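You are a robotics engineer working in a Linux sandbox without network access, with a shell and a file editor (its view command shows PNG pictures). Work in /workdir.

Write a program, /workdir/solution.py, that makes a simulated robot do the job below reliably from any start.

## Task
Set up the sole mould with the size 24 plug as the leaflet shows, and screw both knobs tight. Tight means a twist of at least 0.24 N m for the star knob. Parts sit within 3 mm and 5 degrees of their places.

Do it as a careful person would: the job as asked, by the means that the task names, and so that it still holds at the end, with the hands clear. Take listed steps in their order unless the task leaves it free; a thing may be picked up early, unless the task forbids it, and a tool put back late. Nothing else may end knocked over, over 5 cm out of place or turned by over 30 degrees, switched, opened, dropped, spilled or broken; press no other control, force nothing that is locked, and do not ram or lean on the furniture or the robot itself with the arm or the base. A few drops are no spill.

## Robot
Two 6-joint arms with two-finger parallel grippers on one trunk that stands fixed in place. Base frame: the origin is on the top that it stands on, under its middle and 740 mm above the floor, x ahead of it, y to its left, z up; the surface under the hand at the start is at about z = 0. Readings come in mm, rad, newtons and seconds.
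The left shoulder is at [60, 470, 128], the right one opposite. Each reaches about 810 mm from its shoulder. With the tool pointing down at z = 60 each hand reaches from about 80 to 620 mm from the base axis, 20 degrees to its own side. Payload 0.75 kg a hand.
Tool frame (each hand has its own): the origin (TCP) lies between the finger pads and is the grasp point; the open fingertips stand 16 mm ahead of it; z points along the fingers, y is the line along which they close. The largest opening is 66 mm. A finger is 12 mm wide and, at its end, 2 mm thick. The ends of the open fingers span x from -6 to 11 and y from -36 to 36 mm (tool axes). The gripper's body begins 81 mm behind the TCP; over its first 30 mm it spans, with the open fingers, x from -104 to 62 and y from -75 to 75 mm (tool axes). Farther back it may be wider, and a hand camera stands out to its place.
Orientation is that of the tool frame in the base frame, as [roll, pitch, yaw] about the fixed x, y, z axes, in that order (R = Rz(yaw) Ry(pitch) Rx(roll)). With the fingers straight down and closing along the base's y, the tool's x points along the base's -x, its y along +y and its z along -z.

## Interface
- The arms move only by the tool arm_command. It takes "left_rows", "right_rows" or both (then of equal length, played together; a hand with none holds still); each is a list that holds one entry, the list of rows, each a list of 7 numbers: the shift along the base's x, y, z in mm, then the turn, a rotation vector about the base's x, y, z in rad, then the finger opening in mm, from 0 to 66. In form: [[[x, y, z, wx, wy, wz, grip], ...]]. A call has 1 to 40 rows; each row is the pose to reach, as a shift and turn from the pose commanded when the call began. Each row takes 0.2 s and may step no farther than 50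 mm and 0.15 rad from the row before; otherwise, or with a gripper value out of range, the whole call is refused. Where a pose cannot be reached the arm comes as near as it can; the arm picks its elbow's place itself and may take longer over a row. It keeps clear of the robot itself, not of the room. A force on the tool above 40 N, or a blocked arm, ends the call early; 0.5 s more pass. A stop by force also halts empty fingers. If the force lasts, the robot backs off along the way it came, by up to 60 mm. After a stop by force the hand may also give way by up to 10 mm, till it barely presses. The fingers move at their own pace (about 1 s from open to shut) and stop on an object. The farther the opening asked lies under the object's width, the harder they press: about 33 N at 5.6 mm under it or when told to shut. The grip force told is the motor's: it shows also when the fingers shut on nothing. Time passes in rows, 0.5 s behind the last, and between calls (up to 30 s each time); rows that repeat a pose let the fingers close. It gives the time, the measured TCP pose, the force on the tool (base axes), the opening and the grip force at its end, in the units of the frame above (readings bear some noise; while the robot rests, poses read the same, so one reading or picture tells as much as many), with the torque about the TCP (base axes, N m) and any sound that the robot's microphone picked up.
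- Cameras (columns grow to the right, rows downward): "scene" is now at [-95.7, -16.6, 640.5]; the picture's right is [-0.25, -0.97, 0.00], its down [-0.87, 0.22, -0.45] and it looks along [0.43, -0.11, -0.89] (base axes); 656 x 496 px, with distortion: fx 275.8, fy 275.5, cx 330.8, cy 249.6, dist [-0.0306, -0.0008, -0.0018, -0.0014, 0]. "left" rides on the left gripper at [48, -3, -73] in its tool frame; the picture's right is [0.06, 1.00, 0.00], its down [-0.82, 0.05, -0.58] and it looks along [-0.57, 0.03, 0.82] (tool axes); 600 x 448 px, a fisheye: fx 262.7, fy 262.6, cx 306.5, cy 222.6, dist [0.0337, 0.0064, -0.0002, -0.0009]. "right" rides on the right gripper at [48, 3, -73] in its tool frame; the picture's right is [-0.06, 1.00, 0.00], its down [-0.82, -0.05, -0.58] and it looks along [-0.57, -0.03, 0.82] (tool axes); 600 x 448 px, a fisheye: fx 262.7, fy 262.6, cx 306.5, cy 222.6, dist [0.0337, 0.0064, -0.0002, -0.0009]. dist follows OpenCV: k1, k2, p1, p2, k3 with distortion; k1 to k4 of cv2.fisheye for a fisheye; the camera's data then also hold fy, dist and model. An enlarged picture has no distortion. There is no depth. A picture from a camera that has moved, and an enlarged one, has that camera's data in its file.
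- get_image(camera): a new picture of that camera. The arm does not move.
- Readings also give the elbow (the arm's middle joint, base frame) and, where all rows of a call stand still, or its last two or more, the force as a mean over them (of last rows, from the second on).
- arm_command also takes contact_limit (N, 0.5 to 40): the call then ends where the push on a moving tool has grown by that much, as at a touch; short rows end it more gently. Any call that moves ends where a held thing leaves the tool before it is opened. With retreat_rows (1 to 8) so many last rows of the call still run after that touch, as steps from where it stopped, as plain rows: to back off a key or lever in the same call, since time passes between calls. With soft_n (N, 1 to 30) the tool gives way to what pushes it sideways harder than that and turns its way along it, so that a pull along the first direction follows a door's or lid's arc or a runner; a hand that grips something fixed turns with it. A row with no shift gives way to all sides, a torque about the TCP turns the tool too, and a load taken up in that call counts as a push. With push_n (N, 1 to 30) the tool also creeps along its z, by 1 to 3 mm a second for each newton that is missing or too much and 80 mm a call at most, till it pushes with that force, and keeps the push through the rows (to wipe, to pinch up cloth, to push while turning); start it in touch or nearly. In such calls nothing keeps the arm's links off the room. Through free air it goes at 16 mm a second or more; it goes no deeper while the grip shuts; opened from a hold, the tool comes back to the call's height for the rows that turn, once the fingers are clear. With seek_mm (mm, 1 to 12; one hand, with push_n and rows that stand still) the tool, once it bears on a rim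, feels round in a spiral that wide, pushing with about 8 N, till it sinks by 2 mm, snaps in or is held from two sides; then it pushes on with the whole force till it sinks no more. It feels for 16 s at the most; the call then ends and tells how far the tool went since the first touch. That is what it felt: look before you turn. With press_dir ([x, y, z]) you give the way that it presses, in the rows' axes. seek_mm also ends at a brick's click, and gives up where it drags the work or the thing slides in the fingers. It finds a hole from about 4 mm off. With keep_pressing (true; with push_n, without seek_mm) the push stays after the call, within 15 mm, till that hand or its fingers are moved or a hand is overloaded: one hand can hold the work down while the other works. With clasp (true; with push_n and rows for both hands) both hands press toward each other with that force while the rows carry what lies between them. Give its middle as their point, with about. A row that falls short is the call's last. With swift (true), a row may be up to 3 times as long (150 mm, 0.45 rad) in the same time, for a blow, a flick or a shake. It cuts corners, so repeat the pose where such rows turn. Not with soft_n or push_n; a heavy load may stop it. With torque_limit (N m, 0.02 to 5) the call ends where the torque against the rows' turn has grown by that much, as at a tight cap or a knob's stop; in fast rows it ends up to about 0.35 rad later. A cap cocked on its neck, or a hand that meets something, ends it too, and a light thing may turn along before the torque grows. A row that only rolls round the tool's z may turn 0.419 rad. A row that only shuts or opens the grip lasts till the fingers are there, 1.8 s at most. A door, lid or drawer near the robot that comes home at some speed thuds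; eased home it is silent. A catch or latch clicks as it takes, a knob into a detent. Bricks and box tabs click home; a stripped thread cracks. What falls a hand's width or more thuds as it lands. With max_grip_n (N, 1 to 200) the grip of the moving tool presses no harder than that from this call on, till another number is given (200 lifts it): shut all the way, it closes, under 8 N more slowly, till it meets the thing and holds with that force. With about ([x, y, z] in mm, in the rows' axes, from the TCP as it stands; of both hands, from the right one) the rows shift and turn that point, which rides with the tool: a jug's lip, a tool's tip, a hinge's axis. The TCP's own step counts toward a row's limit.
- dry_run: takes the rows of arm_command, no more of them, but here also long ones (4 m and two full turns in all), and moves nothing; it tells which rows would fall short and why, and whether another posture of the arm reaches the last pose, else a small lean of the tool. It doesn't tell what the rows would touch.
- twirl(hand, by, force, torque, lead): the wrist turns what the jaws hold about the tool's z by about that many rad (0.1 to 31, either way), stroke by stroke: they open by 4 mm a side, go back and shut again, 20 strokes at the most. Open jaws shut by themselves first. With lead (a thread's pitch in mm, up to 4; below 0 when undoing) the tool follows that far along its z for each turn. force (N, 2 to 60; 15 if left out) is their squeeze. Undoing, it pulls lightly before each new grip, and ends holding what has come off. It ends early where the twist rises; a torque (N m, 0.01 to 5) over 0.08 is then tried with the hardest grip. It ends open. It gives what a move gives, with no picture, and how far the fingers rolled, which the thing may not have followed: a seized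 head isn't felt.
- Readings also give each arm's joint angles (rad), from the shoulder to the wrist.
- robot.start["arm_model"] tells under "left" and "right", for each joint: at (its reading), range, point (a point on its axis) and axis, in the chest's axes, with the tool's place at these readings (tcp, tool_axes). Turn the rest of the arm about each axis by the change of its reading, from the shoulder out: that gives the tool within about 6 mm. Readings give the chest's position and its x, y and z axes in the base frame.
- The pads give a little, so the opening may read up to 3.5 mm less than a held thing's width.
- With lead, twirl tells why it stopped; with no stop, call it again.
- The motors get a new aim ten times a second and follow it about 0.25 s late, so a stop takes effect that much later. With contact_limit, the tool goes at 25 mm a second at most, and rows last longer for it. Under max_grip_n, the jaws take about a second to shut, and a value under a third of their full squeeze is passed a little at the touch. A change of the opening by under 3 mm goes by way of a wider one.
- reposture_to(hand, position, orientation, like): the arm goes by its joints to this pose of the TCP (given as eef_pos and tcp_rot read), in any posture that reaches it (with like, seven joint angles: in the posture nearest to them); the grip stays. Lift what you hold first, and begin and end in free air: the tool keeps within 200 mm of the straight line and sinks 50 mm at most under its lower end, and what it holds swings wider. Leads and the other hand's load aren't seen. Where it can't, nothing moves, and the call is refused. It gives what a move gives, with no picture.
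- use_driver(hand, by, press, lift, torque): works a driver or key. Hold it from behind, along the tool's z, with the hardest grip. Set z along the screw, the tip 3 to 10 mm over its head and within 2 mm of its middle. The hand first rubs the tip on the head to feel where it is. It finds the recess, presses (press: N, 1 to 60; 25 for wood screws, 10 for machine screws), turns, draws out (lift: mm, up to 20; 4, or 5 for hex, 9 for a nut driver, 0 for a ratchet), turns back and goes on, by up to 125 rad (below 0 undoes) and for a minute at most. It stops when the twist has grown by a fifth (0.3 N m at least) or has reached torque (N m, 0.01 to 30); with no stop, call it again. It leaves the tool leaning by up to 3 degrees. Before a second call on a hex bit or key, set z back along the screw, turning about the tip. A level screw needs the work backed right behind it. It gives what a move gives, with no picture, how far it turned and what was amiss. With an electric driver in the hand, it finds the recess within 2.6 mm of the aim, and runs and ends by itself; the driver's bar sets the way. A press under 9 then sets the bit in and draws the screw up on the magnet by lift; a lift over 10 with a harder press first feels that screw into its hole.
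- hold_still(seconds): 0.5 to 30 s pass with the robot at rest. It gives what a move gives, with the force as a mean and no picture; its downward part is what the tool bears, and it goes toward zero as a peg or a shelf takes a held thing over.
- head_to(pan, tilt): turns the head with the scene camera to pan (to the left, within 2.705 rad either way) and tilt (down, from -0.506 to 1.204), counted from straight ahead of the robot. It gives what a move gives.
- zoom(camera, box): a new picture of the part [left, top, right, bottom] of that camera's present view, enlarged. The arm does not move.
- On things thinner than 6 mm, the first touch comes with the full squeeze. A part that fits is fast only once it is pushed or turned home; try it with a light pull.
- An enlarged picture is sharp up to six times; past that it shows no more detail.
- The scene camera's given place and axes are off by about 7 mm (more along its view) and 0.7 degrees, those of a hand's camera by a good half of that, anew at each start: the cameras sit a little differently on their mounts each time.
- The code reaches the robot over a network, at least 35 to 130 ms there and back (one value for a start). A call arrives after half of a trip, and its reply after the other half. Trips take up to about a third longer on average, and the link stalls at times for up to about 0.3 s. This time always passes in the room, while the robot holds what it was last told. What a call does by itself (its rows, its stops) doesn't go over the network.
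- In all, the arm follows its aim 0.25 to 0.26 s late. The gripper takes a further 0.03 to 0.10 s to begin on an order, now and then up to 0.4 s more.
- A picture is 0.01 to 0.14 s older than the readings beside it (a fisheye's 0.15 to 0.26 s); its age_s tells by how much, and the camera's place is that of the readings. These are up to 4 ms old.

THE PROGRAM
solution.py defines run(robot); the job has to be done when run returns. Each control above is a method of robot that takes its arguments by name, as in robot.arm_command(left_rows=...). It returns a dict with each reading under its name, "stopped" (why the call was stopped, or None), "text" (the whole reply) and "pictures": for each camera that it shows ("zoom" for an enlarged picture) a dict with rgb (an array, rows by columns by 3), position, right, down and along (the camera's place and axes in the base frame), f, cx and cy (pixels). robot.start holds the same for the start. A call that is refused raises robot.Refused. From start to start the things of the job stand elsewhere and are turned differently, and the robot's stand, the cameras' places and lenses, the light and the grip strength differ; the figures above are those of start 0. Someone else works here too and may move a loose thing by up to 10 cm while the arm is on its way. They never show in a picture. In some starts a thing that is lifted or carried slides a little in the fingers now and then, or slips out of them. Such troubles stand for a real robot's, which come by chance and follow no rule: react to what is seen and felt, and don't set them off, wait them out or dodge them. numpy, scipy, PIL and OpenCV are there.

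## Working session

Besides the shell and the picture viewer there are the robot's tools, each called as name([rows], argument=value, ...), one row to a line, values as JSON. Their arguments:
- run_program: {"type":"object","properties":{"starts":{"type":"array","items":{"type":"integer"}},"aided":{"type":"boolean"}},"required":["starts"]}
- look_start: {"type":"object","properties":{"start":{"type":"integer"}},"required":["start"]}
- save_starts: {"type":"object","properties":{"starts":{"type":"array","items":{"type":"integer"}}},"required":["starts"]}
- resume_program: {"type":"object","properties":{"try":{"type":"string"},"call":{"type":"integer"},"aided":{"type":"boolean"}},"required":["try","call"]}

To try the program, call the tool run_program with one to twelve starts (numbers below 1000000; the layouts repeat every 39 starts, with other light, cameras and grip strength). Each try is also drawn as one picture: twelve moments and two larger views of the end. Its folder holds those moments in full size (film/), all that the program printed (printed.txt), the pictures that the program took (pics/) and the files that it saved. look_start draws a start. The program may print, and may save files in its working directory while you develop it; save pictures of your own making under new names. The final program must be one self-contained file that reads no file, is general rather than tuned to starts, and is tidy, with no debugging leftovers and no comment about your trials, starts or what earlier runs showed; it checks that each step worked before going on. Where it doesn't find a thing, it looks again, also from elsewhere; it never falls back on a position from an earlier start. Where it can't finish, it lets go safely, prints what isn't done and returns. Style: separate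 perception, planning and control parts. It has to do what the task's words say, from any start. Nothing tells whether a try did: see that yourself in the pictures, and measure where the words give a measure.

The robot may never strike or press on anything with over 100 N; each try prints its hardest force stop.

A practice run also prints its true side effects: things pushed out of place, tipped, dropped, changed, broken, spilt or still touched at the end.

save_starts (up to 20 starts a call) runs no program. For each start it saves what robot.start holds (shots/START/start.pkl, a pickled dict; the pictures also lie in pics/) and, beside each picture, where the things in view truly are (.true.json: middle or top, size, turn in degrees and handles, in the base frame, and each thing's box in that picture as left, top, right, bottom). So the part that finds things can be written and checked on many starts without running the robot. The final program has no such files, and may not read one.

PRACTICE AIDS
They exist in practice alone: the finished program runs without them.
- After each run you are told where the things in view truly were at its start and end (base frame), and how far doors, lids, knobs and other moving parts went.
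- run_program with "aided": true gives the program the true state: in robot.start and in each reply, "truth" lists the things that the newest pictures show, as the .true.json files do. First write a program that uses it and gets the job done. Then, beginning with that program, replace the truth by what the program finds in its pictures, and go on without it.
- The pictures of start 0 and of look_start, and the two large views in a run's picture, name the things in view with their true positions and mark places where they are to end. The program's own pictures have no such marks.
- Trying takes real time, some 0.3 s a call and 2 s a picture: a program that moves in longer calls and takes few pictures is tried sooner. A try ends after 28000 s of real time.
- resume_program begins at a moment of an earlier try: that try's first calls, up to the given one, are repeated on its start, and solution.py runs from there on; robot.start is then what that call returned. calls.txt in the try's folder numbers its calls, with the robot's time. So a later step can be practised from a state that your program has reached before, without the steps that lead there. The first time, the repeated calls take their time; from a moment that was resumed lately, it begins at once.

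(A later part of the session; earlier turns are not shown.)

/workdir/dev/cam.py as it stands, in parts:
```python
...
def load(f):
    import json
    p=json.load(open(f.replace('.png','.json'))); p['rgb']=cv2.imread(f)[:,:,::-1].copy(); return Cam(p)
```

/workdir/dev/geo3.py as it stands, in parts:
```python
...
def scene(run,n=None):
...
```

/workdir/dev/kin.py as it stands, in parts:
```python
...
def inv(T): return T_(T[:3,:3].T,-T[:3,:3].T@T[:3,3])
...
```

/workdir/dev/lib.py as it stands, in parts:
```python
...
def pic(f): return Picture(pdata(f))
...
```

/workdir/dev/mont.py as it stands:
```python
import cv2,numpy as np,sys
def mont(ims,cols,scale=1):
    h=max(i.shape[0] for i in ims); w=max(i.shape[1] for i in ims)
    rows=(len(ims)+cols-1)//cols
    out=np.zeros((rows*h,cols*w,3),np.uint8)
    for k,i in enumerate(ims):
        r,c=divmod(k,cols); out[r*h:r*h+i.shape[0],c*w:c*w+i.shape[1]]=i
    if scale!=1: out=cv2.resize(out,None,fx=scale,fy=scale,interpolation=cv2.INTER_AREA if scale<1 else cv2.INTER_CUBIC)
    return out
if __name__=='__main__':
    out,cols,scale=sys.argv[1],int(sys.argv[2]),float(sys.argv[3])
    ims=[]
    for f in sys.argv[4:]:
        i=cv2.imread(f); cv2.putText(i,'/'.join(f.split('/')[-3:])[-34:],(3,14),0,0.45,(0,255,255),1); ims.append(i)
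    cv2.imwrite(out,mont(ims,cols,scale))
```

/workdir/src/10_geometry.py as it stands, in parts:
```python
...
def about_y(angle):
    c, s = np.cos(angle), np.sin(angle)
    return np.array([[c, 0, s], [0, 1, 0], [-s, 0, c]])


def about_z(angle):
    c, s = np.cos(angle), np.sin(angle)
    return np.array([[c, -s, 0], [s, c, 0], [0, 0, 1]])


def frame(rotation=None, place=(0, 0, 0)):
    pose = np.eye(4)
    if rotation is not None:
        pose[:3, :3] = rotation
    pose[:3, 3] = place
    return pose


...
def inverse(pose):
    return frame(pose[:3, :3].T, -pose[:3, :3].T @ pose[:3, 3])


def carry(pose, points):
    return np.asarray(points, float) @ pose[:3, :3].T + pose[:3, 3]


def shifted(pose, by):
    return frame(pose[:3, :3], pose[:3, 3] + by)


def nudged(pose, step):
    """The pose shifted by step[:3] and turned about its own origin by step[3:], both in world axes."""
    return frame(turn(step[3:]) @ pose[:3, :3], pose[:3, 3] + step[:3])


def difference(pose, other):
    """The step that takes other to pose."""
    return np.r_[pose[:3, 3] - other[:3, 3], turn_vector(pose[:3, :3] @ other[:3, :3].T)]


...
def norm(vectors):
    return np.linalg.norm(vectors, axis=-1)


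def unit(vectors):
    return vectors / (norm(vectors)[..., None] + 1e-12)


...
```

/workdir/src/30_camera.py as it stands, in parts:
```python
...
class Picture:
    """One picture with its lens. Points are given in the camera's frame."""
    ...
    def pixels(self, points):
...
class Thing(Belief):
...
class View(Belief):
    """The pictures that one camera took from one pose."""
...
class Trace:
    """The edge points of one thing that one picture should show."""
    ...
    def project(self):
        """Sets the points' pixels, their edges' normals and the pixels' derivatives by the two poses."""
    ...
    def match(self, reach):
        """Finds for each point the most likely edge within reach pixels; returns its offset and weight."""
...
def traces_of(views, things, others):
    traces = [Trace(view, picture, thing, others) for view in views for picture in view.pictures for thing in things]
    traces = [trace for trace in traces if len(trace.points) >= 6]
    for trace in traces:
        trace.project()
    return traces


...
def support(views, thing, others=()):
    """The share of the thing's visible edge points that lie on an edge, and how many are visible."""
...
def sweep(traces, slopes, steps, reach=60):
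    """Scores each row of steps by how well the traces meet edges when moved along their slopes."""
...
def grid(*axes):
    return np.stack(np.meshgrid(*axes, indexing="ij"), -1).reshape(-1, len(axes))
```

View /workdir/tmp/m.png

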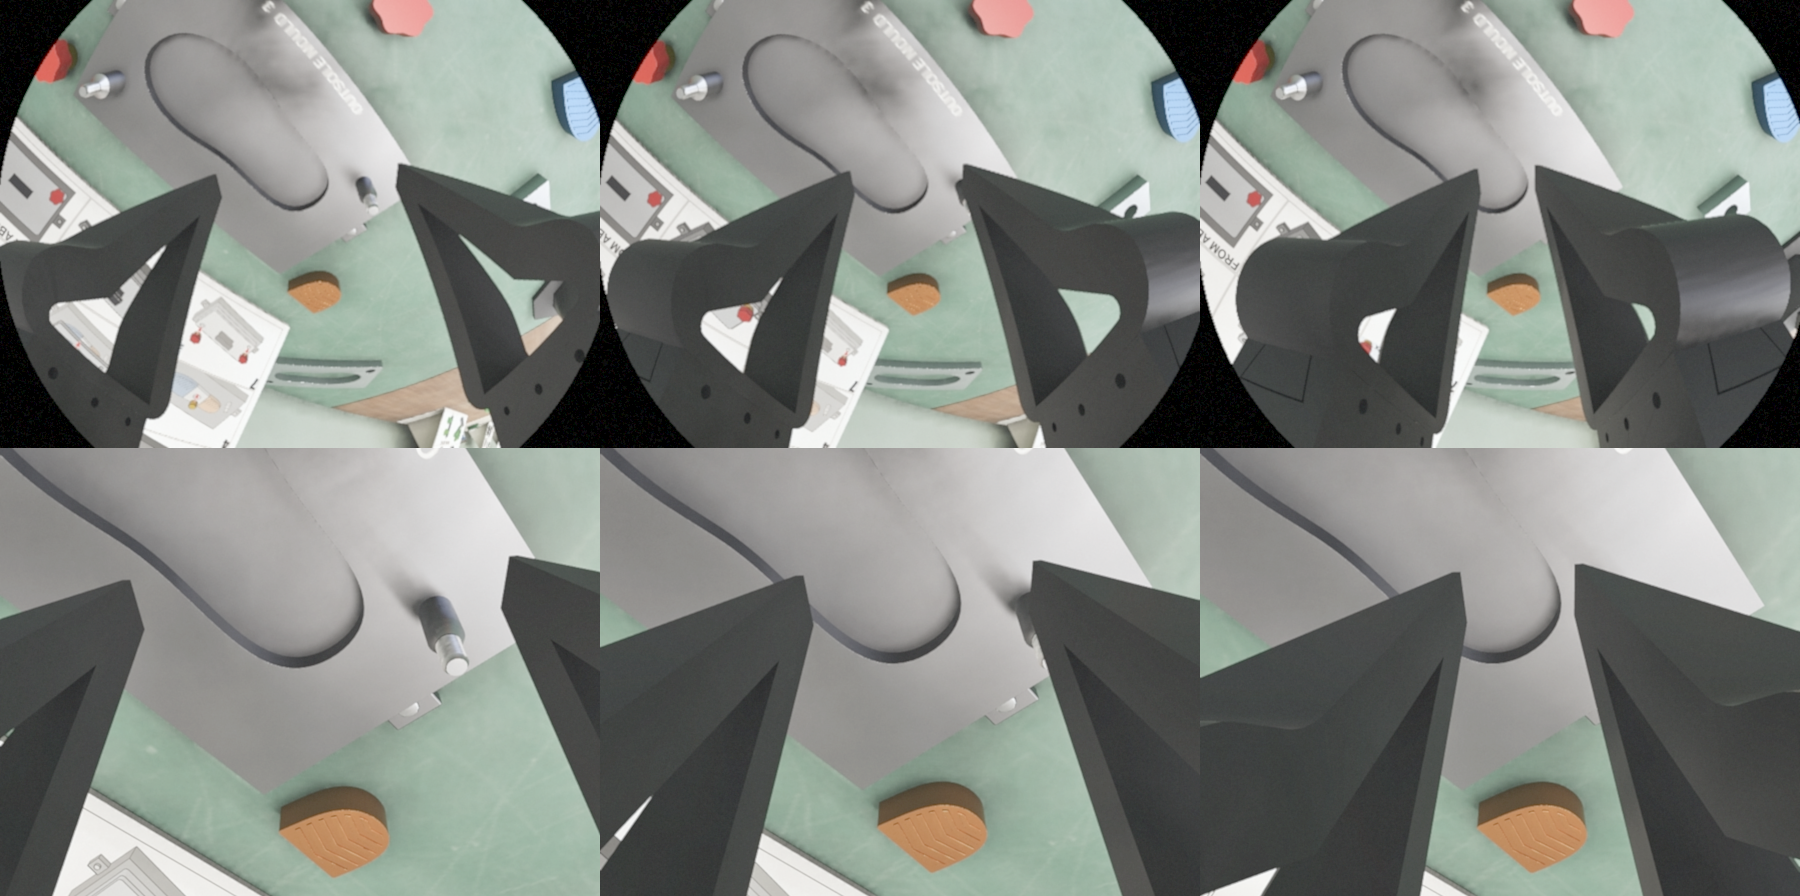

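```bash
cd /workdir; cat > dev/fing.py <<'E'
from lib import *
from scipy.optimize import least_squares
cv2.setNumThreads(1)
def tool(r,h): return frame(Rotation.from_euler('xyz',r[h+'_tcp_rot']).as_matrix(),r[h+'_eef_pos'])
# nominal mounts
for h in('left','right'):
    M=[]
    for s in range(39):
        d=pickle.load(open(f'shots/{s}/start.pkl','rb'));M.append(inverse(tool(d,h))@Picture(d['pictures'][h]).reported)
    M=np.array(M);np.set_printoptions(precision=4);print(h,M.mean(0)[:3],M.std(0)[:3].max(),Rotation.from_matrix(M[:,:3,:3]).mean().as_rotvec())
    print([round(pickle.load(open(f'shots/{s}/start.pkl','rb'))['pictures'][h]['f']) for s in range(39)])
p=pic('runs/009_start24/pics/025_right.png');Mn=M.mean(0)
obs={'A':[(66,-1,215,175),(40,-1,250,172),(20,-1,277,170),(66,1,399,164),(40,1,363,165),(20,1,335,166)],
'B':[(66,-1,220,197),(40,-1,254,194),(20,-1,279,193),(66,1,396,186),(40,1,362,188),(20,1,336,189)],
'C':[(66,-1,166,408),(40,-1,209,414),(20,-1,245,418),(66,1,472,400),(40,1,428,410),(20,1,390,416)],
'D':[(66,-1,110,217),(40,-1,143,221),(20,-1,172,221),(66,1,515,203),(40,1,478,206),(20,1,445,207)],
'E':[(40,-1,40,241),(20,-1,62,236),(20,1,550,214)]}
for k,o in obs.items():
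    o=np.array(o,float)
    f=lambda x:(p.pixels(carry(inverse(Mn),np.c_[o[:,0]*0+x[0],o[:,1]*(o[:,0]/2+x[1])+x[3],o[:,0]*0+x[2]]))-o[:,2:]).ravel()
    r=least_squares(f,[0,0,0,0]);print(k,r.x,abs(r.fun).max())
E
python3 dev/fing.py
```

```text
left [[  0.0599  -0.8165  -0.5742  47.7379]
 [  0.9982   0.049    0.0345  -2.8549]
 [  0.      -0.5752   0.818  -72.8727]] 0.7886870891760257 [-0.4903 -0.4618  1.4594]
[263, 263, 263, 263, 263, 263, 263, 263, 263, 263, 263, 263, 263, 263, 263, 263, 263, 263, 263, 263, 263, 263, 263, 263, 263, 263, 263, 263, 263, 263, 263, 263, 263, 263, 263, 263, 263, 263, 263]
right [[ -0.0598  -0.8165  -0.5742  47.715 ]
 [  0.9982  -0.0489  -0.0345   2.839 ]
 [  0.0001  -0.5752   0.818  -73.2302]] 0.32011457320459946 [-0.4692 -0.4982  1.5744]
[263, 263, 263, 263, 263, 263, 263, 263, 263, 263, 263, 263, 263, 263, 263, 263, 263, 263, 263, 263, 263, 263, 263, 263, 263, 263, 263, 263, 263, 263, 263, 263, 263, 263, 263, 263, 263, 263, 263]
A [11.7525  0.009  11.0255  0.5145] 0.6368521513027474
B [ 2.1109  0.3938 12.1123  0.4448] 1.1009159574583123
C [-22.6062   8.1002 -57.8315   1.2907] 1.5154799425821466
D [ 14.595   24.7872 -21.486    1.0808] 6.243824167207862
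E [ 23.5275  42.1072 -40.0464  -1.0805] 2.3278436598611734
```

```bash
cd /workdir; cat > src/35_fingers.py <<'E'
# ---- The fingers as the hand's camera sees them, in the tool's frame; y counts outward from the pad. ----

FINGER_EDGES = [((4.8, 0.0, 16.0), (-4.8, 0.0, 16.0)),
                ((-4.8, 0.0, 16.0), (-22.0, 5.5, -35.0)),
                ((4.8, 1.2, 16.0), (7.0, 20.0, -12.0))]
FINGER_HULLS = [[(4.8, 0, 16), (-4.8, 0, 16), (4.8, 1.5, 16), (8, 26, -18), (-30, 8, -55), (-32, 7, -81),
                 (12, 30, -40), (5, 10, -81)],
                [(8, 24, -16), (17, 20, -36), (17, 45, -36), (25, 48, -50), (28, 45, -70), (-20, 45, -81),
                 (0, 45, -30), (-25, 12, -81), (25, 25, -70)]]


def finger_points(points, opening, side):
    points = np.array(points, float)
    points[..., 1] = side * (points[..., 1] + opening / 2)
    return points


class FingerOutline:
    """Stands in for a prism: the straight edges that outline both fingertips."""

    def __init__(self, opening):
        rows = []
        for side in (-1, 1):
            for start, end in finger_points(FINGER_EDGES, opening, side):
                share = np.linspace(0.12, 0.9, 24)[:, None]
                rows.append(np.c_[start + share * (end - start), np.tile([*unit(end - start), 1.0], (24, 1))])
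        self.rows = np.concatenate(rows)

    def edge_points(self, eye, spacing):
        return self.rows

    def depth_at(self, points):
        return np.zeros(len(points))

    def hides(self, points, eye, margin):
        return np.zeros(len(points), bool)


def mask_rim(picture):
    """Leaves out the dark corners of a fisheye picture."""
    if picture.model == "fisheye":
        columns, rows = np.meshgrid(np.arange(picture.size[0]), np.arange(picture.size[1]))
        picture.usable[np.hypot(columns - picture.centre[0], rows - picture.centre[1]) > 1.1 * picture.focal[0]] = 0


def mask_fingers(picture, mount, opening):
    cover = np.zeros_like(picture.usable)
    for side in (-1, 1):
        for hull in FINGER_HULLS:
            corners = carry(inverse(mount), finger_points(hull, opening, side))
            corners = corners[:, None, None] + np.linspace(0, 1, 7)[:, None] * (corners - corners[:, None])[:, :, None]
            corners = corners.reshape(-1, 3)
            pixels = picture.pixels(corners[corners[:, 2] > (-99 if picture.model == "fisheye" else 8)])
            cv2.fillConvexPoly(cover, cv2.convexHull(np.rint(pixels).astype(np.int32)), 1)
    picture.usable[cv2.dilate(cover, np.ones((7, 7), np.uint8)) > 0] = 0


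def find_mount(pictures, nominal, opening):
    """Where the camera truly sits in the tool's frame, from the fingertips in its pictures."""
    fingers = Thing("plug", frame())
    fingers.shape = [FingerOutline(opening)]
    axes = nominal[:3, :3]
    spread = np.zeros((6, 6))
    spread[:3, :3] = axes @ np.diag([4.0, 4.0, 8.0]) ** 2 @ axes.T
    spread[3:, 3:] = np.eye(3) * 0.005 ** 2
    view = View(pictures, nominal, spread)
    for size in (1.0, 0.3):
        traces = traces_of([view], [fingers], ())
        steps = size * grid(np.arange(-9, 9.1, 0.6), np.arange(-9, 9.1, 0.6), np.arange(-15, 15.1, 1.0)) @ axes.T
        score = sweep(traces, [trace.by_view[..., :3] for trace in traces], steps, reach=90)
        view.pose = shifted(view.pose, steps[score.argmax()])
    fit([view], [fingers])
    return view.pose, support([view], fingers)[0]


E
cat > dev/fing2.py <<'E'
from lib import *
from scipy.optimize import least_squares
cv2.setNumThreads(1)
def tool(r,h): return frame(Rotation.from_euler('xyz',r[h+'_tcp_rot']).as_matrix(),r[h+'_eef_pos'])
NOM={h:frame(Rotation.from_rotvec(v).as_matrix(),p) for h,v,p in(('left',[-0.4903,-0.4618,1.4594],[47.7,-2.85,-73.1]),('right',[-0.4692,-0.4982,1.5744],[47.7,2.85,-73.1]))}
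if __name__=='__main__':
  sets=[]
  for run in ('runs/009_start24','runs/009_start7'):
    fs=sorted(glob.glob(run+'/pics/*.png'))
    for h in NOM:
        i=[k for k,f in enumerate(fs) if f.endswith(h+'.png')][1]
        ps=[(pic(fs[i+k]),o) for k,o in((9,65.9),(3,40),(5,20),(8,65.9),(2,40),(4,20))]
        M,s=find_mount([ps[0][0]],NOM[h],65.9);print(run,h,difference(M,NOM[h])*[1,1,1,57,57,57],s);sets.append([h,M,ps])
  for s in range(39):
    d=pickle.load(open(f'shots/{s}/start.pkl','rb'))
    for h in NOM:
        p=Picture(d['pictures'][h]);M,sc=find_mount([p],NOM[h],65.9)
        if sc>.6: sets.append([h,M,[(p,65.9)]])
  D=np.array([difference(M,NOM[h]) for h,M,_ in sets]);print(len(D),D.mean(0)*[1,1,1,57,57,57],D.std(0)*[1,1,1,57,57,57])
  print('cam axes sd',(D[:,:3]@NOM['left'][:3,:3]).std(0))
  x=np.array([4.8,-4.8,0,0,-22,5.5,1.2,7,20.])
  def E(x): return [((x[0],x[2],16),(x[1],x[3],16)),((x[1],x[3],16),(x[4],x[5],-35)),((x[0],x[6],16),(x[7],x[8],-12))]
  import lib
  for it in range(5):
    H=np.zeros((9,9));g=np.zeros(9);rs=[]
    for S in sets:
        h,M,ps=S;A=[];b=[]
        for p,o in ps:
            lib.FINGER_EDGES=E(x);f=Thing('plug',frame());f.shape=[FingerOutline(o)];t=Trace(View([p],M),p,f,())
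            if len(t.points)!=144: continue
            t.project();off,w=t.match(3 if it<2 else 1.5);w=np.sqrt(w/(1+(off/.7)**2))/.5;rs+=list(off)
            J=[]
            for k in range(9):
                lib.FINGER_EDGES=E(x+np.eye(9)[k]*.01);J.append((np.einsum('ni,nij->nj',t.normals,t.by_thing[...,:3])*(FingerOutline(o).rows[:,:3]-t.points)).sum(1)*100)
            A.append(np.c_[np.array(J).T,np.einsum('ni,nij->nj',t.normals,t.by_view)]*w[:,None]);b.append(off*w)
        if not A: continue
        A=np.concatenate(A);b=np.concatenate(b);P=np.diag(1/np.array([4,3,4,.005,.005,.005])**2);N=A.T@A;N[9:,9:]+=P;v=A.T@b;v[9:]+=P@difference(NOM[h],M)
        K=np.linalg.inv(N[9:,9:]);H+=N[:9,:9]-N[:9,9:]@K@N[9:,:9];g+=v[:9]-N[:9,9:]@K@v[9:];S+=[K,v[9:],N[9:,:9]]
    dx=np.linalg.solve(H+np.eye(9)*.01,g);x=x+dx
    for S in sets:
        if len(S)>3: S[1]=nudged(S[1],S[3]@(S[4]-S[5]@dx));del S[3:]
    print(x,np.median(np.abs(rs)),np.sqrt(np.diag(np.linalg.inv(H))))
  D=np.array([difference(M,NOM[h]) for h,M,_ in sets]);print(len(D),D.mean(0)*[1,1,1,57,57,57],D.std(0)*[1,1,1,57,57,57]);print(D[:4]*[1,1,1,57,57,57])
  ims=[]
  for p,o in sets[0][2][3:]+sets[1][2][:3]:
    mask_rim(p);mask_fingers(p,sets[0 if len(ims)<3 else 1][1],o);im=(255*(p.rgb[:,:,::-1]/255.)**.55).astype('u1');im[p.usable==0,2]=150;ims.append(im[-448:])
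  cv2.imwrite('tmp/m.png',mont(ims,3,.7))
E
export OMP_NUM_THREADS=1 OPENBLAS_NUM_THREADS=1; time python3 dev/fing2.py
```

```text
runs/009_start24 left [-4.27 -2.39 -4.01 -0.29 -0.21 -0.04] 0.46390056903573107
runs/009_start24 right [-5.16 -0.97  4.24 -0.25 -0.51  0.03] 0.7263062562965682
runs/009_start7 left [-1.19 -1.55  1.63  0.16 -0.45 -0.01] 0.63487629828241
runs/009_start7 right [ 2.27  2.65 -1.56  0.29 -0.43 -0.21] 0.6441053343683985
52 [-2.51  0.14 -1.43  0.01  0.05 -0.01] [2.96 2.58 3.41 0.18 0.18 0.15]
cam axes sd [2.6  2.34 3.85]
[  6.18  -2.54  -0.06  -0.08 -20.46   5.21   3.35  11.4   16.91] 0.5552353337407112 [0.6  0.56 0.02 0.01 0.56 0.04 0.63 0.59 0.57]
[  6.03  -2.76  -0.07  -0.08 -21.15   5.12   4.31  11.95  15.74] 0.27965468168258667 [0.57 0.56 0.01 0.01 0.56 0.03 0.35 0.57 0.33]
[  6.39  -2.85  -0.06  -0.09 -21.15   5.05   3.37  12.34  14.75] 0.16098646074533463 [0.56 0.56 0.01 0.01 0.56 0.02 0.21 0.56 0.18]
[  6.64  -2.83  -0.05  -0.09 -21.12   5.02   2.71  12.54  14.22] 0.10742056742310524 [0.56 0.56 0.01 0.01 0.56 0.02 0.17 0.56 0.15]
[  6.81  -2.8   -0.05  -0.09 -21.14   5.03   2.35  12.59  14.14] 0.1021268218755722 [0.56 0.56 0.01 0.01 0.56 0.02 0.16 0.56 0.14]
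52 [-0.    0.02 -0.97 -0.04  0.   -0.06] [3.39 2.29 3.34 0.27 0.36 0.28]
[[-3.22 -2.01  1.24 -0.06 -0.01 -0.07]
 [-5.12 -0.36  3.77 -0.02  0.26  0.3 ]
 [-1.04 -1.46  1.31  0.2   0.08 -0.07]
 [ 2.    2.56 -1.71  0.23  0.22 -0.2 ]]
real	0m25.328s
user	0m16.899s
sys	0m4.911s
```

View /workdir/tmp/m.png

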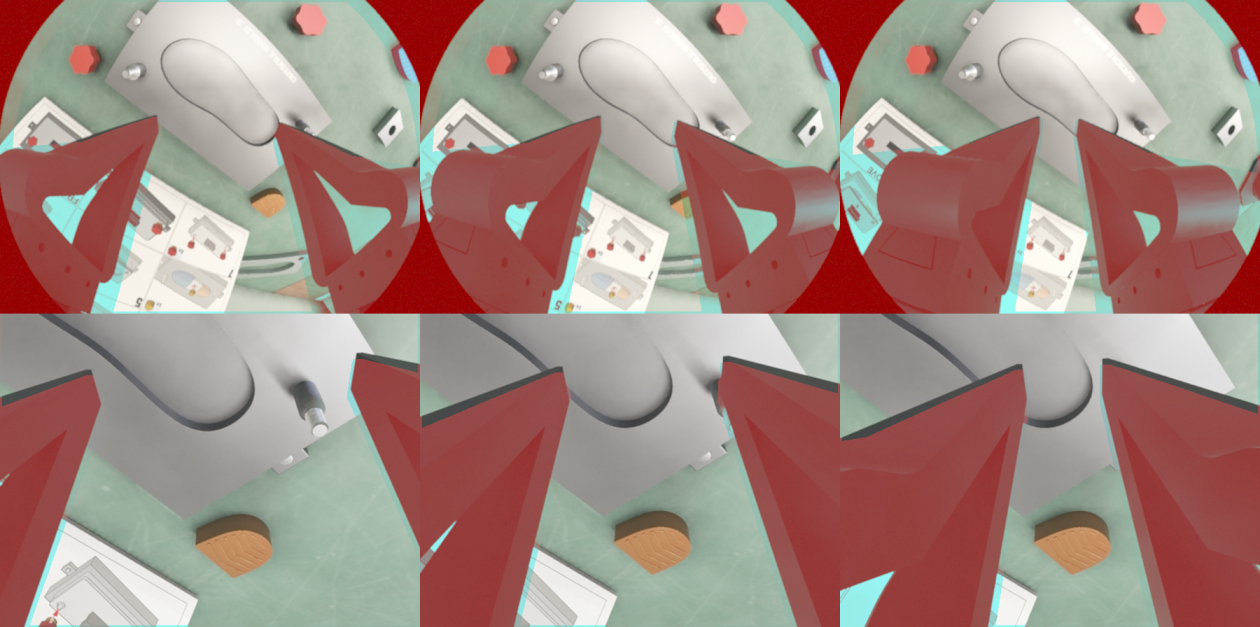

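```bash
cd /workdir; python3 - <<'E'
import re
s=open('src/35_fingers.py').read()
a=s.index('FINGER_EDGES =');b=s.index('\n\ndef finger_points')
s=s[:a]+'''FINGER_EDGES = [((7.35, -0.05, 16.0), (-2.3, -0.1, 16.0)),
                ((-2.3, -0.1, 16.0), (-20.65, 5.0, -35.0)),
                ((7.35, 2.0, 16.0), (13.1, 13.9, -12.0))]
FINGER_HULLS = [[(7.4, 0, 16), (-2.3, 0, 16), (7.4, 2, 16), (15, 18, -21), (-28, 7, -56), (-28, 10, -81),
                 (12, 30, -40), (5, 12, -81)],
                [(13, 18, -19), (17, 20, -36), (17, 43, -36), (24, 45, -50), (26, 43, -70), (-20, 45, -81),
                 (0, 45, -30), (-22, 14, -81), (25, 25, -70)]]
'''+s[b:]
open('src/35_fingers.py','w').write(s)
E
cat > src/15_arms.py <<'E'
# ---- The arms. Joints: waist, shoulder, elbow, forearm roll, wrist pitch, wrist roll. ----

SIDES = {"left": -1, "right": 1}
UPPER_ARM = np.array([59.55, 0.0, 300.0])
FOREARM = 300.0
WRIST_TO_TCP = 199.7


class Kinematics:
    def __init__(self, start, side):
        model = start["arm_model"][side]
        self.sense = SIDES[side]
        self.shoulder = np.add(model["point"][1], start["chest position"])
        self.limits = np.delete(np.array(model["range"]), 2, 0)

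    def chain(self, joints):
        """The tool's pose, and a point on each joint's axis with that axis."""
        rotation, point, points, axes = np.eye(3), self.shoulder, [], []
        links = (0 * UP, UPPER_ARM, FOREARM * UP, 0 * UP, 0 * UP, WRIST_TO_TCP * UP)
        for angle, rolls, link in zip(joints, (1, 0, 0, 1, 0, 1), links):
            points.append(point)
            axes.append(self.sense * rotation[:, 2] if rolls else rotation[:, 1])
            rotation = rotation @ (about_z(self.sense * angle) if rolls else about_y(angle))
            point = point + rotation @ link
        return frame(rotation, point), np.array(points), np.array(axes)

    def pose(self, joints):
        return self.chain(joints)[0]

    def joints(self, pose):
        """The joint angles with the elbow up; a pose out of reach gives the stretched arm."""
        wrist = pose[:3, 3] - WRIST_TO_TCP * pose[:3, 2] - self.shoulder
        heading, out = np.arctan2(wrist[1], wrist[0]), np.hypot(wrist[0], wrist[1])
        upper, kink = norm(UPPER_ARM), np.arctan2(UPPER_ARM[0], UPPER_ARM[2])
        bend = np.arccos(np.clip((wrist @ wrist - upper ** 2 - FOREARM ** 2) / (2 * upper * FOREARM), -1, 1))
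        lift = np.arctan2(out, wrist[2]) - np.arctan2(FOREARM * np.sin(bend), upper + FOREARM * np.cos(bend)) - kink
        hand = (about_z(heading) @ about_y(lift + bend + kink)).T @ pose[:3, :3]
        return np.array([self.sense * heading, lift, bend + kink, self.sense * np.arctan2(hand[1, 2], hand[0, 2]),
                         np.arccos(np.clip(hand[2, 2], -1, 1)), self.sense * np.arctan2(hand[2, 1], -hand[2, 0])])


E
cat > dev/hand1.py <<'E'
from lib import *
from fing2 import NOM
cv2.setNumThreads(1)
out=[]
for run in ('runs/009_start24','runs/009_start7'):
    start=pickle.load(open('shots/'+run.split('start')[1]+'/start.pkl','rb'))
    _,th=pickle.load(open(run+'/scene.pkl','rb'));fs=sorted(glob.glob(run+'/pics/*.png'))
    for h in NOM:
        K=Kinematics(start,h);idx=[k for k,f in enumerate(fs) if f.endswith(h+'.png')][1:]
        M,s=find_mount([pic(fs[idx[0]+9])],NOM[h],65.9);print(run,h,difference(M,NOM[h]),s);corr=np.eye(4)
        for n,i in enumerate(idx):
            o={1:40,2:20,3:0}.get(n,65.9);ps=[pic(fs[i]),pic(fs[i+1])]
            for p in ps: mask_rim(p);mask_fingers(p,M,o)
            read=ps[0].reported@inverse(NOM[h]);T=[Thing(k,p) for k,p in th]
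            v=View(ps[:1],read@corr@M,[10,10,10,.1,.1,.1])
            for sc in (1,.3):
                tr=traces_of([v],T,T);st=sc*grid(np.arange(-12,13)*.008,np.arange(-12,13)*.008,np.arange(-5,6)*.015,np.arange(-3,4)*5.)
                B=np.zeros((6,4));B[3:,:3]=v.pose[:3,:3];B[:3,3]=v.pose[:3,2]
                s=sweep(tr,[t.by_view@B for t in tr],st);v.pose=nudged(v.pose,B@st[s.argmax()])
            fit([v],T,reaches=(8,6,4,4,3,3,2,2,2));v.pictures=ps;v.cov=np.diag([3,3,3,.03,.03,.03])**2;fit([v],T,reaches=(3,2,1.5))
            sup=[(t.kind,*support([View(ps[:1],v.pose)],t,T)) for t in T];tot=sum(a*b for _,a,b in sup)/sum(b for _,a,b in sup)
            true=v.pose@inverse(M);q=K.joints(read);d=difference(true,read)
            print(n,q,'|',d*[1,1,1,57,57,57],'%.2f'%tot,'%.2f'%np.sqrt(np.trace(v.cov[:3,:3])))
            if tot>.55: out.append((run,h,n,q,read,v.pose,v.cov,M,fs[i],fs[i+1],o,tot));corr=inverse(read)@true if n==0 else corr
pickle.dump(out,open('tmp/hand1.pkl','wb'))
E
export OMP_NUM_THREADS=1 OPENBLAS_NUM_THREADS=1; time python3 dev/hand1.py
```

```text
runs/009_start24 left [-2.34 -2.15  0.82 -0.   -0.   -0.  ] 0.8155464099983574
0 [1.08 0.81 0.61 0.06 1.66 1.78] | [ 5.71  9.56 -0.59  2.75  1.93 -1.33] 0.66 0.32
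1 [1.08 0.8  0.62 0.06 1.65 1.79] | [ 6.41 10.7  -0.48  2.35  2.34 -1.28] 0.75 0.28
2 [1.08 0.8  0.62 0.06 1.65 1.79] | [ 6.67 10.14 -0.37  2.37  2.39 -1.42] 0.75 0.30
3 [1.08 0.8  0.62 0.06 1.66 1.79] | [ 7.73 10.82 -0.92  2.05  2.8  -1.45] 0.77 0.37
4 [1.08 0.8  0.61 0.06 1.65 1.79] | [ 6.08 10.85 -0.67  2.35  2.31 -1.31] 0.76 0.29
5 [ 0.99  1.01  0.29  0.13  1.89 -1.82] | [-1.14 17.01  4.51  1.06  0.17 -2.2 ] 0.43 0.59
6 [1.01 0.74 0.76 0.18 1.58 0.47] | [ 6.26 11.7   0.14  1.86  2.94 -1.7 ] 0.76 0.30
7 [ 1.07  0.78  0.82  0.14  1.51 -1.98] | [ 3.44  9.39  5.77  2.89 -0.09 -1.67] 0.42 0.40
8 [ 1.03  0.71  0.72  0.05  1.64 -0.27] | [ 7.69 11.98 -1.12  2.23  3.32 -1.45] 0.62 0.42
9 [ 1.1   0.83  0.74 -0.11  1.61  1.12] | [ 5.92 10.96  0.42  2.4   2.48 -0.57] 0.62 0.63
10 [ 0.96  0.65  1.01  0.05  1.65 -1.83] | [ 6.02 10.14  1.86  2.01  3.18 -0.98] 0.69 0.32
11 [ 1.06  0.67  0.81 -0.04  1.69  2.63] | [ 6.9   9.95 -0.2   2.62  2.79 -0.75] 0.82 0.36
12 [0.77 0.28 1.58 0.09 1.29 2.24] | [ 1.78  7.01  0.96  1.41  2.8  -1.06] 0.90 0.35
13 [ 1.38 -0.2   2.16 -0.05  1.2   2.12] | [ 7.49 10.18  1.61  3.2   1.72 -0.38] 0.84 0.33
14 [ 1.44 -0.12  2.08 -0.09  1.12  2.5 ] | [ 9.04 10.3   0.36  3.42  1.3  -0.25] 0.81 0.32
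15 [ 1.39  0.77  0.96 -0.11  1.26 -2.4 ] | [ 8.5  10.54 10.53  1.19 -0.05 -0.84] 0.49 0.36
16 [0.22 0.63 1.08 0.   1.55 2.27] | [-1.37  1.79  1.05 -0.52  3.26 -0.91] 0.85 0.54
17 [ 0.29  0.32  1.49 -0.08  1.24 -2.42] | [ 0.01  2.96 -1.41  0.62  3.68 -0.5 ] 0.82 0.36
18 [ 1.2   0.6   1.06  0.01  1.65 -0.83] | [ 8.77 11.69  2.96  2.74  2.87 -0.94] 0.77 0.27
runs/009_start24 right [-4.39 -0.26  4.02  0.    0.    0.01] 0.9841951970197849
0 [1.1  0.62 0.99 0.09 1.53 0.19] | [ 0.63  5.01 -3.62 -1.18 -5.3   1.87] 0.74 0.22
1 [1.1  0.62 1.   0.09 1.52 0.19] | [ 1.13  5.29 -4.28 -1.16 -5.29  1.87] 0.77 0.23
2 [1.1  0.62 1.   0.09 1.52 0.19] | [ 1.05  5.3  -4.29 -1.15 -5.31  1.88] 0.78 0.23
3 [1.1  0.63 1.   0.09 1.52 0.19] | [ 1.08  5.37 -4.18 -1.16 -5.32  1.9 ] 0.75 0.25
4 [1.1  0.63 1.   0.09 1.53 0.19] | [ 0.86  5.28 -3.98 -1.18 -5.32  1.89] 0.76 0.22
5 [ 1.03  0.71  0.86  0.02  1.68 -2.42] | [ 5.54  2.08 -5.76 -2.06 -4.49  1.58] 0.48 0.55
6 [ 1.06  0.71  0.89 -0.06  1.62 -0.85] | [ 2.81  6.14 -2.03 -1.74 -5.19  2.  ] 0.81 0.35
7 [ 1.18  0.81  0.59 -0.29  1.94 -2.31] | [ 1.98  8.34  2.72 -0.99 -5.8   1.13] 0.81 0.40
8 [ 1.05  0.54  1.02 -0.01  1.5  -1.82] | [ 7.81  0.58 -3.62  0.18 -3.61  1.57] 0.57 0.41
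9 [ 1.07  0.68  0.85 -0.03  1.69  2.08] | [ 7.74  7.4   2.39 -1.06 -2.45  1.71] 0.55 0.44
10 [1.   0.75 0.77 0.05 1.72 1.92] | [ 7.35  8.31 -0.63 -1.69 -1.87  1.47] 0.62 0.40
11 [ 1.13  0.58  1.06 -0.    1.55  2.36] | [ 2.76  8.05 -2.32 -0.99 -5.27  2.09] 0.73 0.32
12 [ 1.35  0.1   1.86 -0.22  1.21  0.21] | [ 2.63  8.48  1.31  0.14 -4.9   4.1 ] 0.78 0.24
13 [ 0.4  -0.06  2.12  0.1   1.1  -0.72] | [  3.58   9.52 -16.42  -2.81  -3.6    4.1 ] 0.34 0.54
14 [ 0.46 -0.06  2.16  0.    1.12  2.79] | [-18.93 -12.04 -19.38   4.18   7.95   2.63] 0.23 2.61
15 [ 1.22  0.41  1.38 -0.11  1.35 -0.28] | [ 1.89  7.06 -0.01 -0.71 -5.34  3.05] 0.72 0.25
16 [ 0.95  0.24  1.63 -0.07  1.24  0.81] | [ 3.48  5.79 -0.93 -2.03 -4.4   3.38] 0.50 0.57
17 [ 0.51 -0.27  2.23 -0.09  1.29  0.73] | [ 17.7   -0.72 -16.73  -3.36   1.82   5.23] 0.25 0.91
18 [ 0.75 -0.3   2.31  0.07  1.07  2.35] | [  4.25  -1.1  -15.29   1.61   9.15   6.53] 0.18 2.25
runs/009_start7 left [-0.32 -1.53  1.54  0.   -0.   -0.  ] 0.9851168896460328
0 [ 0.91  0.73  0.76  0.17  1.77 -1.63] | [ 5.23  3.84  0.19  2.28  0.58 -0.15] 0.71 0.30
1 [ 0.91  0.73  0.77  0.17  1.77 -1.64] | [ 5.3   3.73  0.45  2.3   0.56 -0.14] 0.71 0.32
2 [ 0.91  0.73  0.77  0.17  1.77 -1.64] | [ 5.54  3.83  0.28  2.24  0.65 -0.14] 0.70 0.34
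3 [ 0.91  0.73  0.76  0.17  1.77 -1.64] | [ 5.79  4.19  0.03  2.15  0.73 -0.16] 0.71 0.45
4 [ 0.91  0.73  0.76  0.17  1.77 -1.64] | [ 5.44  3.94  0.32  2.28  0.53 -0.15] 0.71 0.31
5 [0.97 0.83 0.69 0.03 1.65 2.64] | [ 4.88  2.58 -0.74  1.87  0.6   0.39] 0.80 0.23
6 [ 1.07  0.54  1.   -0.12  1.58 -1.66] | [6.56 3.98 1.25 1.98 0.48 0.44] 0.80 0.38
runs/009_start7 right [ 2.98  2.75 -1.74  0.01 -0.   -0.  ] 0.9740942485069191
0 [ 1.02  0.86  0.48 -0.01  1.76  2.33] | [ 3.13 -0.22 -3.24  0.02  1.27  1.09] 0.82 0.34
1 [ 1.02  0.85  0.48 -0.01  1.76  2.32] | [ 2.96 -0.68 -3.36  0.11  1.2   0.98] 0.81 0.31
2 [ 1.02  0.86  0.47 -0.01  1.77  2.32] | [ 3.24 -0.4  -3.34 -0.03  1.32  0.95] 0.83 0.37
3 [ 1.02  0.86  0.47 -0.01  1.77  2.32] | [ 3.56 -0.3  -3.52 -0.04  1.46  1.03] 0.85 0.40
4 [ 1.01  0.85  0.47 -0.01  1.77  2.32] | [ 2.58 -0.77 -3.18  0.16  1.12  0.98] 0.81 0.28
5 [ 1.12  0.61  0.96 -0.04  1.38 -1.33] | [ 3.44 -2.02 -2.37 -0.42  1.08  1.05] 0.82 0.31
6 [ 1.07  0.7   0.91 -0.14  1.46  1.26] | [ 1.26 -1.09 -3.8  -0.18  1.06  0.79] 0.75 0.51
7 [ 0.93  0.74  0.78  0.15  1.59 -2.07] | [ 3.64 -1.87 -2.94  0.33  1.24  0.97] 0.82 0.28
8 [1.03 0.78 0.82 0.01 1.48 0.19] | [ 1.89 -2.7  -3.04  0.18  1.46  1.04] 0.76 0.25
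9 [ 1.06  0.87  0.59 -0.06  1.74 -0.65] | [ 2.81 -2.5  -2.59 -0.08  1.65  1.14] 0.84 0.25
10 [ 0.9   0.77  0.7   0.04  1.61 -0.34] | [ 2.45 -2.35 -3.01  0.29  1.51  1.  ] 0.80 0.28
11 [0.98 0.57 1.   0.07 1.51 0.4 ] | [ 2.41 -1.21 -1.9   0.07  1.67  1.02] 0.81 0.36
12 [ 1.24  0.43  1.42  0.04  1.19 -0.42] | [ 1.6  -2.88 -2.39 -0.28  0.99  0.81] 0.88 0.19
13 [ 1.39  0.66  1.03 -0.06  1.47  2.24] | [ 1.17 -1.41 -2.95 -0.23  0.94  0.83] 0.82 0.26
14 [ 0.46  0.28  1.65 -0.11  1.41  0.04] | [ 0.16 -0.21 -1.    0.83  1.8   0.46] 0.93 0.39
15 [0.24 0.24 1.67 0.14 1.32 1.9 ] | [ 1.46  0.56 -1.08  1.4   0.65  0.56] 0.90 0.47
16 [ 0.37 -0.26  2.37  0.05  0.96 -2.58] | [ 0.54  0.38 -0.08  0.1   0.18  0.41] 0.79 0.39
17 [ 0.74  0.54  1.21  0.02  1.48 -0.75] | [-0.77 -1.77 -1.84  0.41  0.5   0.79] 0.74 0.40
18 [ 0.63 -0.28  2.24 -0.    1.12 -0.11] | [-0.66 -0.65 -0.72  0.43  1.11  0.63] 0.80 0.29
19 [ 0.71 -0.24  2.36 -0.11  1.   -0.12] | [-0.61 -1.53 -1.01  0.18  1.25  0.44] 0.82 0.18
real	1m43.035s
user	1m14.547s
sys	0m20.357s
```

```bash
cd /workdir; cat > dev/hand2.py <<'E'
from lib import *
np.set_printoptions(precision=1,suppress=True)
out=pickle.load(open('tmp/hand1.pkl','rb'));last=None
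for run,h,n,q,read,cam,cov,M,f,f2,o,tot in out:
    if tot<.68 or n in(1,2,3): continue
    K=Kinematics(pickle.load(open('shots/'+run.split('start')[1]+'/start.pkl','rb')),h)
    if (run,h)!=last: print(run,h);last=(run,h)
    print(n,' '.join('%5.2f'%a for a in q),'|',' '.join('%6.1f'%a for a in (K.joints(cam@inverse(M))-q)*1000))
E
python3 dev/hand2.py
```

```text
runs/009_start24 left
4  1.08  0.80  0.61  0.06  1.65  1.79 |  -25.0   40.7  -75.2   18.8   93.0  -38.2
6  1.01  0.74  0.76  0.18  1.58  0.47 |  -30.5   35.3  -62.7   27.9   92.4  -41.3
10  0.96  0.65  1.01  0.05  1.65 -1.83 |  -28.1   34.7  -58.9   16.0   88.0  -42.3
11  1.06  0.67  0.81 -0.04  1.69  2.63 |  -27.3   45.0  -78.0   16.3   95.9  -42.2
12  0.77  0.28  1.58  0.09  1.29  2.24 |  -21.7   23.0  -35.5   13.3   69.0  -37.5
13  1.38 -0.20  2.16 -0.05  1.20  2.12 |  -46.4   11.0  -15.3   16.8   63.5  -61.6
14  1.44 -0.12  2.08 -0.09  1.12  2.50 |  -43.7   10.2  -14.5   18.9   62.7  -60.1
16  0.22  0.63  1.08  0.00  1.55  2.27 |   -9.8   39.1  -67.3   17.3   82.4  -27.2
17  0.29  0.32  1.49 -0.08  1.24 -2.42 |  -10.0   40.4  -60.2   10.9   83.2  -27.1
18  1.20  0.60  1.06  0.01  1.65 -0.83 |  -33.6   21.3  -38.1   18.4   81.2  -51.2
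runs/009_start24 right
0  1.10  0.62  0.99  0.09  1.53  0.19 |   38.3    3.7    3.2  -92.9  -29.3    8.8
4  1.10  0.63  1.00  0.09  1.53  0.19 |   38.3    5.3    1.2  -93.1  -29.2    9.1
6  1.06  0.71  0.89 -0.06  1.62 -0.85 |   36.3   14.9  -14.5  -94.3  -16.3    5.7
7  1.18  0.81  0.59 -0.29  1.94 -2.31 |   37.2   25.8  -38.7 -102.1   -7.6    1.5
11  1.13  0.58  1.06 -0.00  1.55  2.36 |   37.5   17.2  -19.7  -91.4  -19.1    7.8
12  1.35  0.10  1.86 -0.22  1.21  0.21 |   42.1    8.1   -0.7  -93.4  -24.5   12.5
15  1.22  0.41  1.38 -0.11  1.35 -0.28 |   39.9    8.9   -4.3  -95.7  -22.1   10.5
runs/009_start7 left
0  0.91  0.73  0.76  0.17  1.77 -1.63 |   -5.8   50.2  -91.1  -15.0   79.1    3.3
4  0.91  0.73  0.76  0.17  1.77 -1.64 |   -6.0   49.5  -90.1  -15.7   78.5    2.9
5  0.97  0.83  0.69  0.03  1.65  2.64 |   -6.3   54.2  -99.2   -9.9   77.9    1.7
6  1.07  0.54  1.00 -0.12  1.58 -1.66 |  -11.4   31.5  -56.9   -9.7   58.8  -11.6
runs/009_start7 right
0  1.02  0.86  0.48 -0.01  1.76  2.33 |  -12.1   37.7  -61.9   20.9   35.5  -26.2
4  1.01  0.85  0.47 -0.01  1.77  2.32 |  -11.4   18.8  -25.3   19.9   14.6  -23.6
5  1.12  0.61  0.96 -0.04  1.38 -1.33 |  -14.1   12.0  -15.1   20.0   17.0  -33.5
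6  1.07  0.70  0.91 -0.14  1.46  1.26 |   -8.8    8.8   -5.0   16.5    4.9  -24.2
7  0.93  0.74  0.78  0.15  1.59 -2.07 |  -15.0   16.7  -18.6   21.5   15.4  -28.9
8  1.03  0.78  0.82  0.01  1.48  0.19 |  -14.2    5.3    0.3   25.2    5.6  -33.4
9  1.06  0.87  0.59 -0.06  1.74 -0.65 |  -14.6   15.4  -20.6   22.2   19.0  -33.2
10  0.90  0.77  0.70  0.04  1.61 -0.34 |  -15.0   14.5  -16.3   25.5   16.1  -29.3
11  0.98  0.57  1.00  0.07  1.51  0.40 |  -15.1   17.3  -22.3   26.2   23.3  -31.2
12  1.24  0.43  1.42  0.04  1.19 -0.42 |  -12.1    2.3    4.3   18.5    5.3  -31.4
13  1.39  0.66  1.03 -0.06  1.47  2.24 |   -8.4    1.8    6.2   15.0   -2.3  -24.8
14  0.46  0.28  1.65 -0.11  1.41  0.04 |  -12.1   14.6  -17.1   22.7   21.7  -30.9
15  0.24  0.24  1.67  0.14  1.32  1.90 |  -11.7   11.1   -9.2   24.9    7.9  -29.1
16  0.37 -0.26  2.37  0.05  0.96 -2.58 |   -2.1    4.1   -3.5    4.1    2.3  -11.3
17  0.74  0.54  1.21  0.02  1.48 -0.75 |   -5.6   -3.9   13.0    9.6   -7.0  -21.5
18  0.63 -0.28  2.24 -0.00  1.12 -0.11 |  -14.9    5.5   -2.8   21.0    9.0  -33.9
19  0.71 -0.24  2.36 -0.11  1.00 -0.12 |  -16.9    5.9   -3.0   21.0    8.9  -36.4
```

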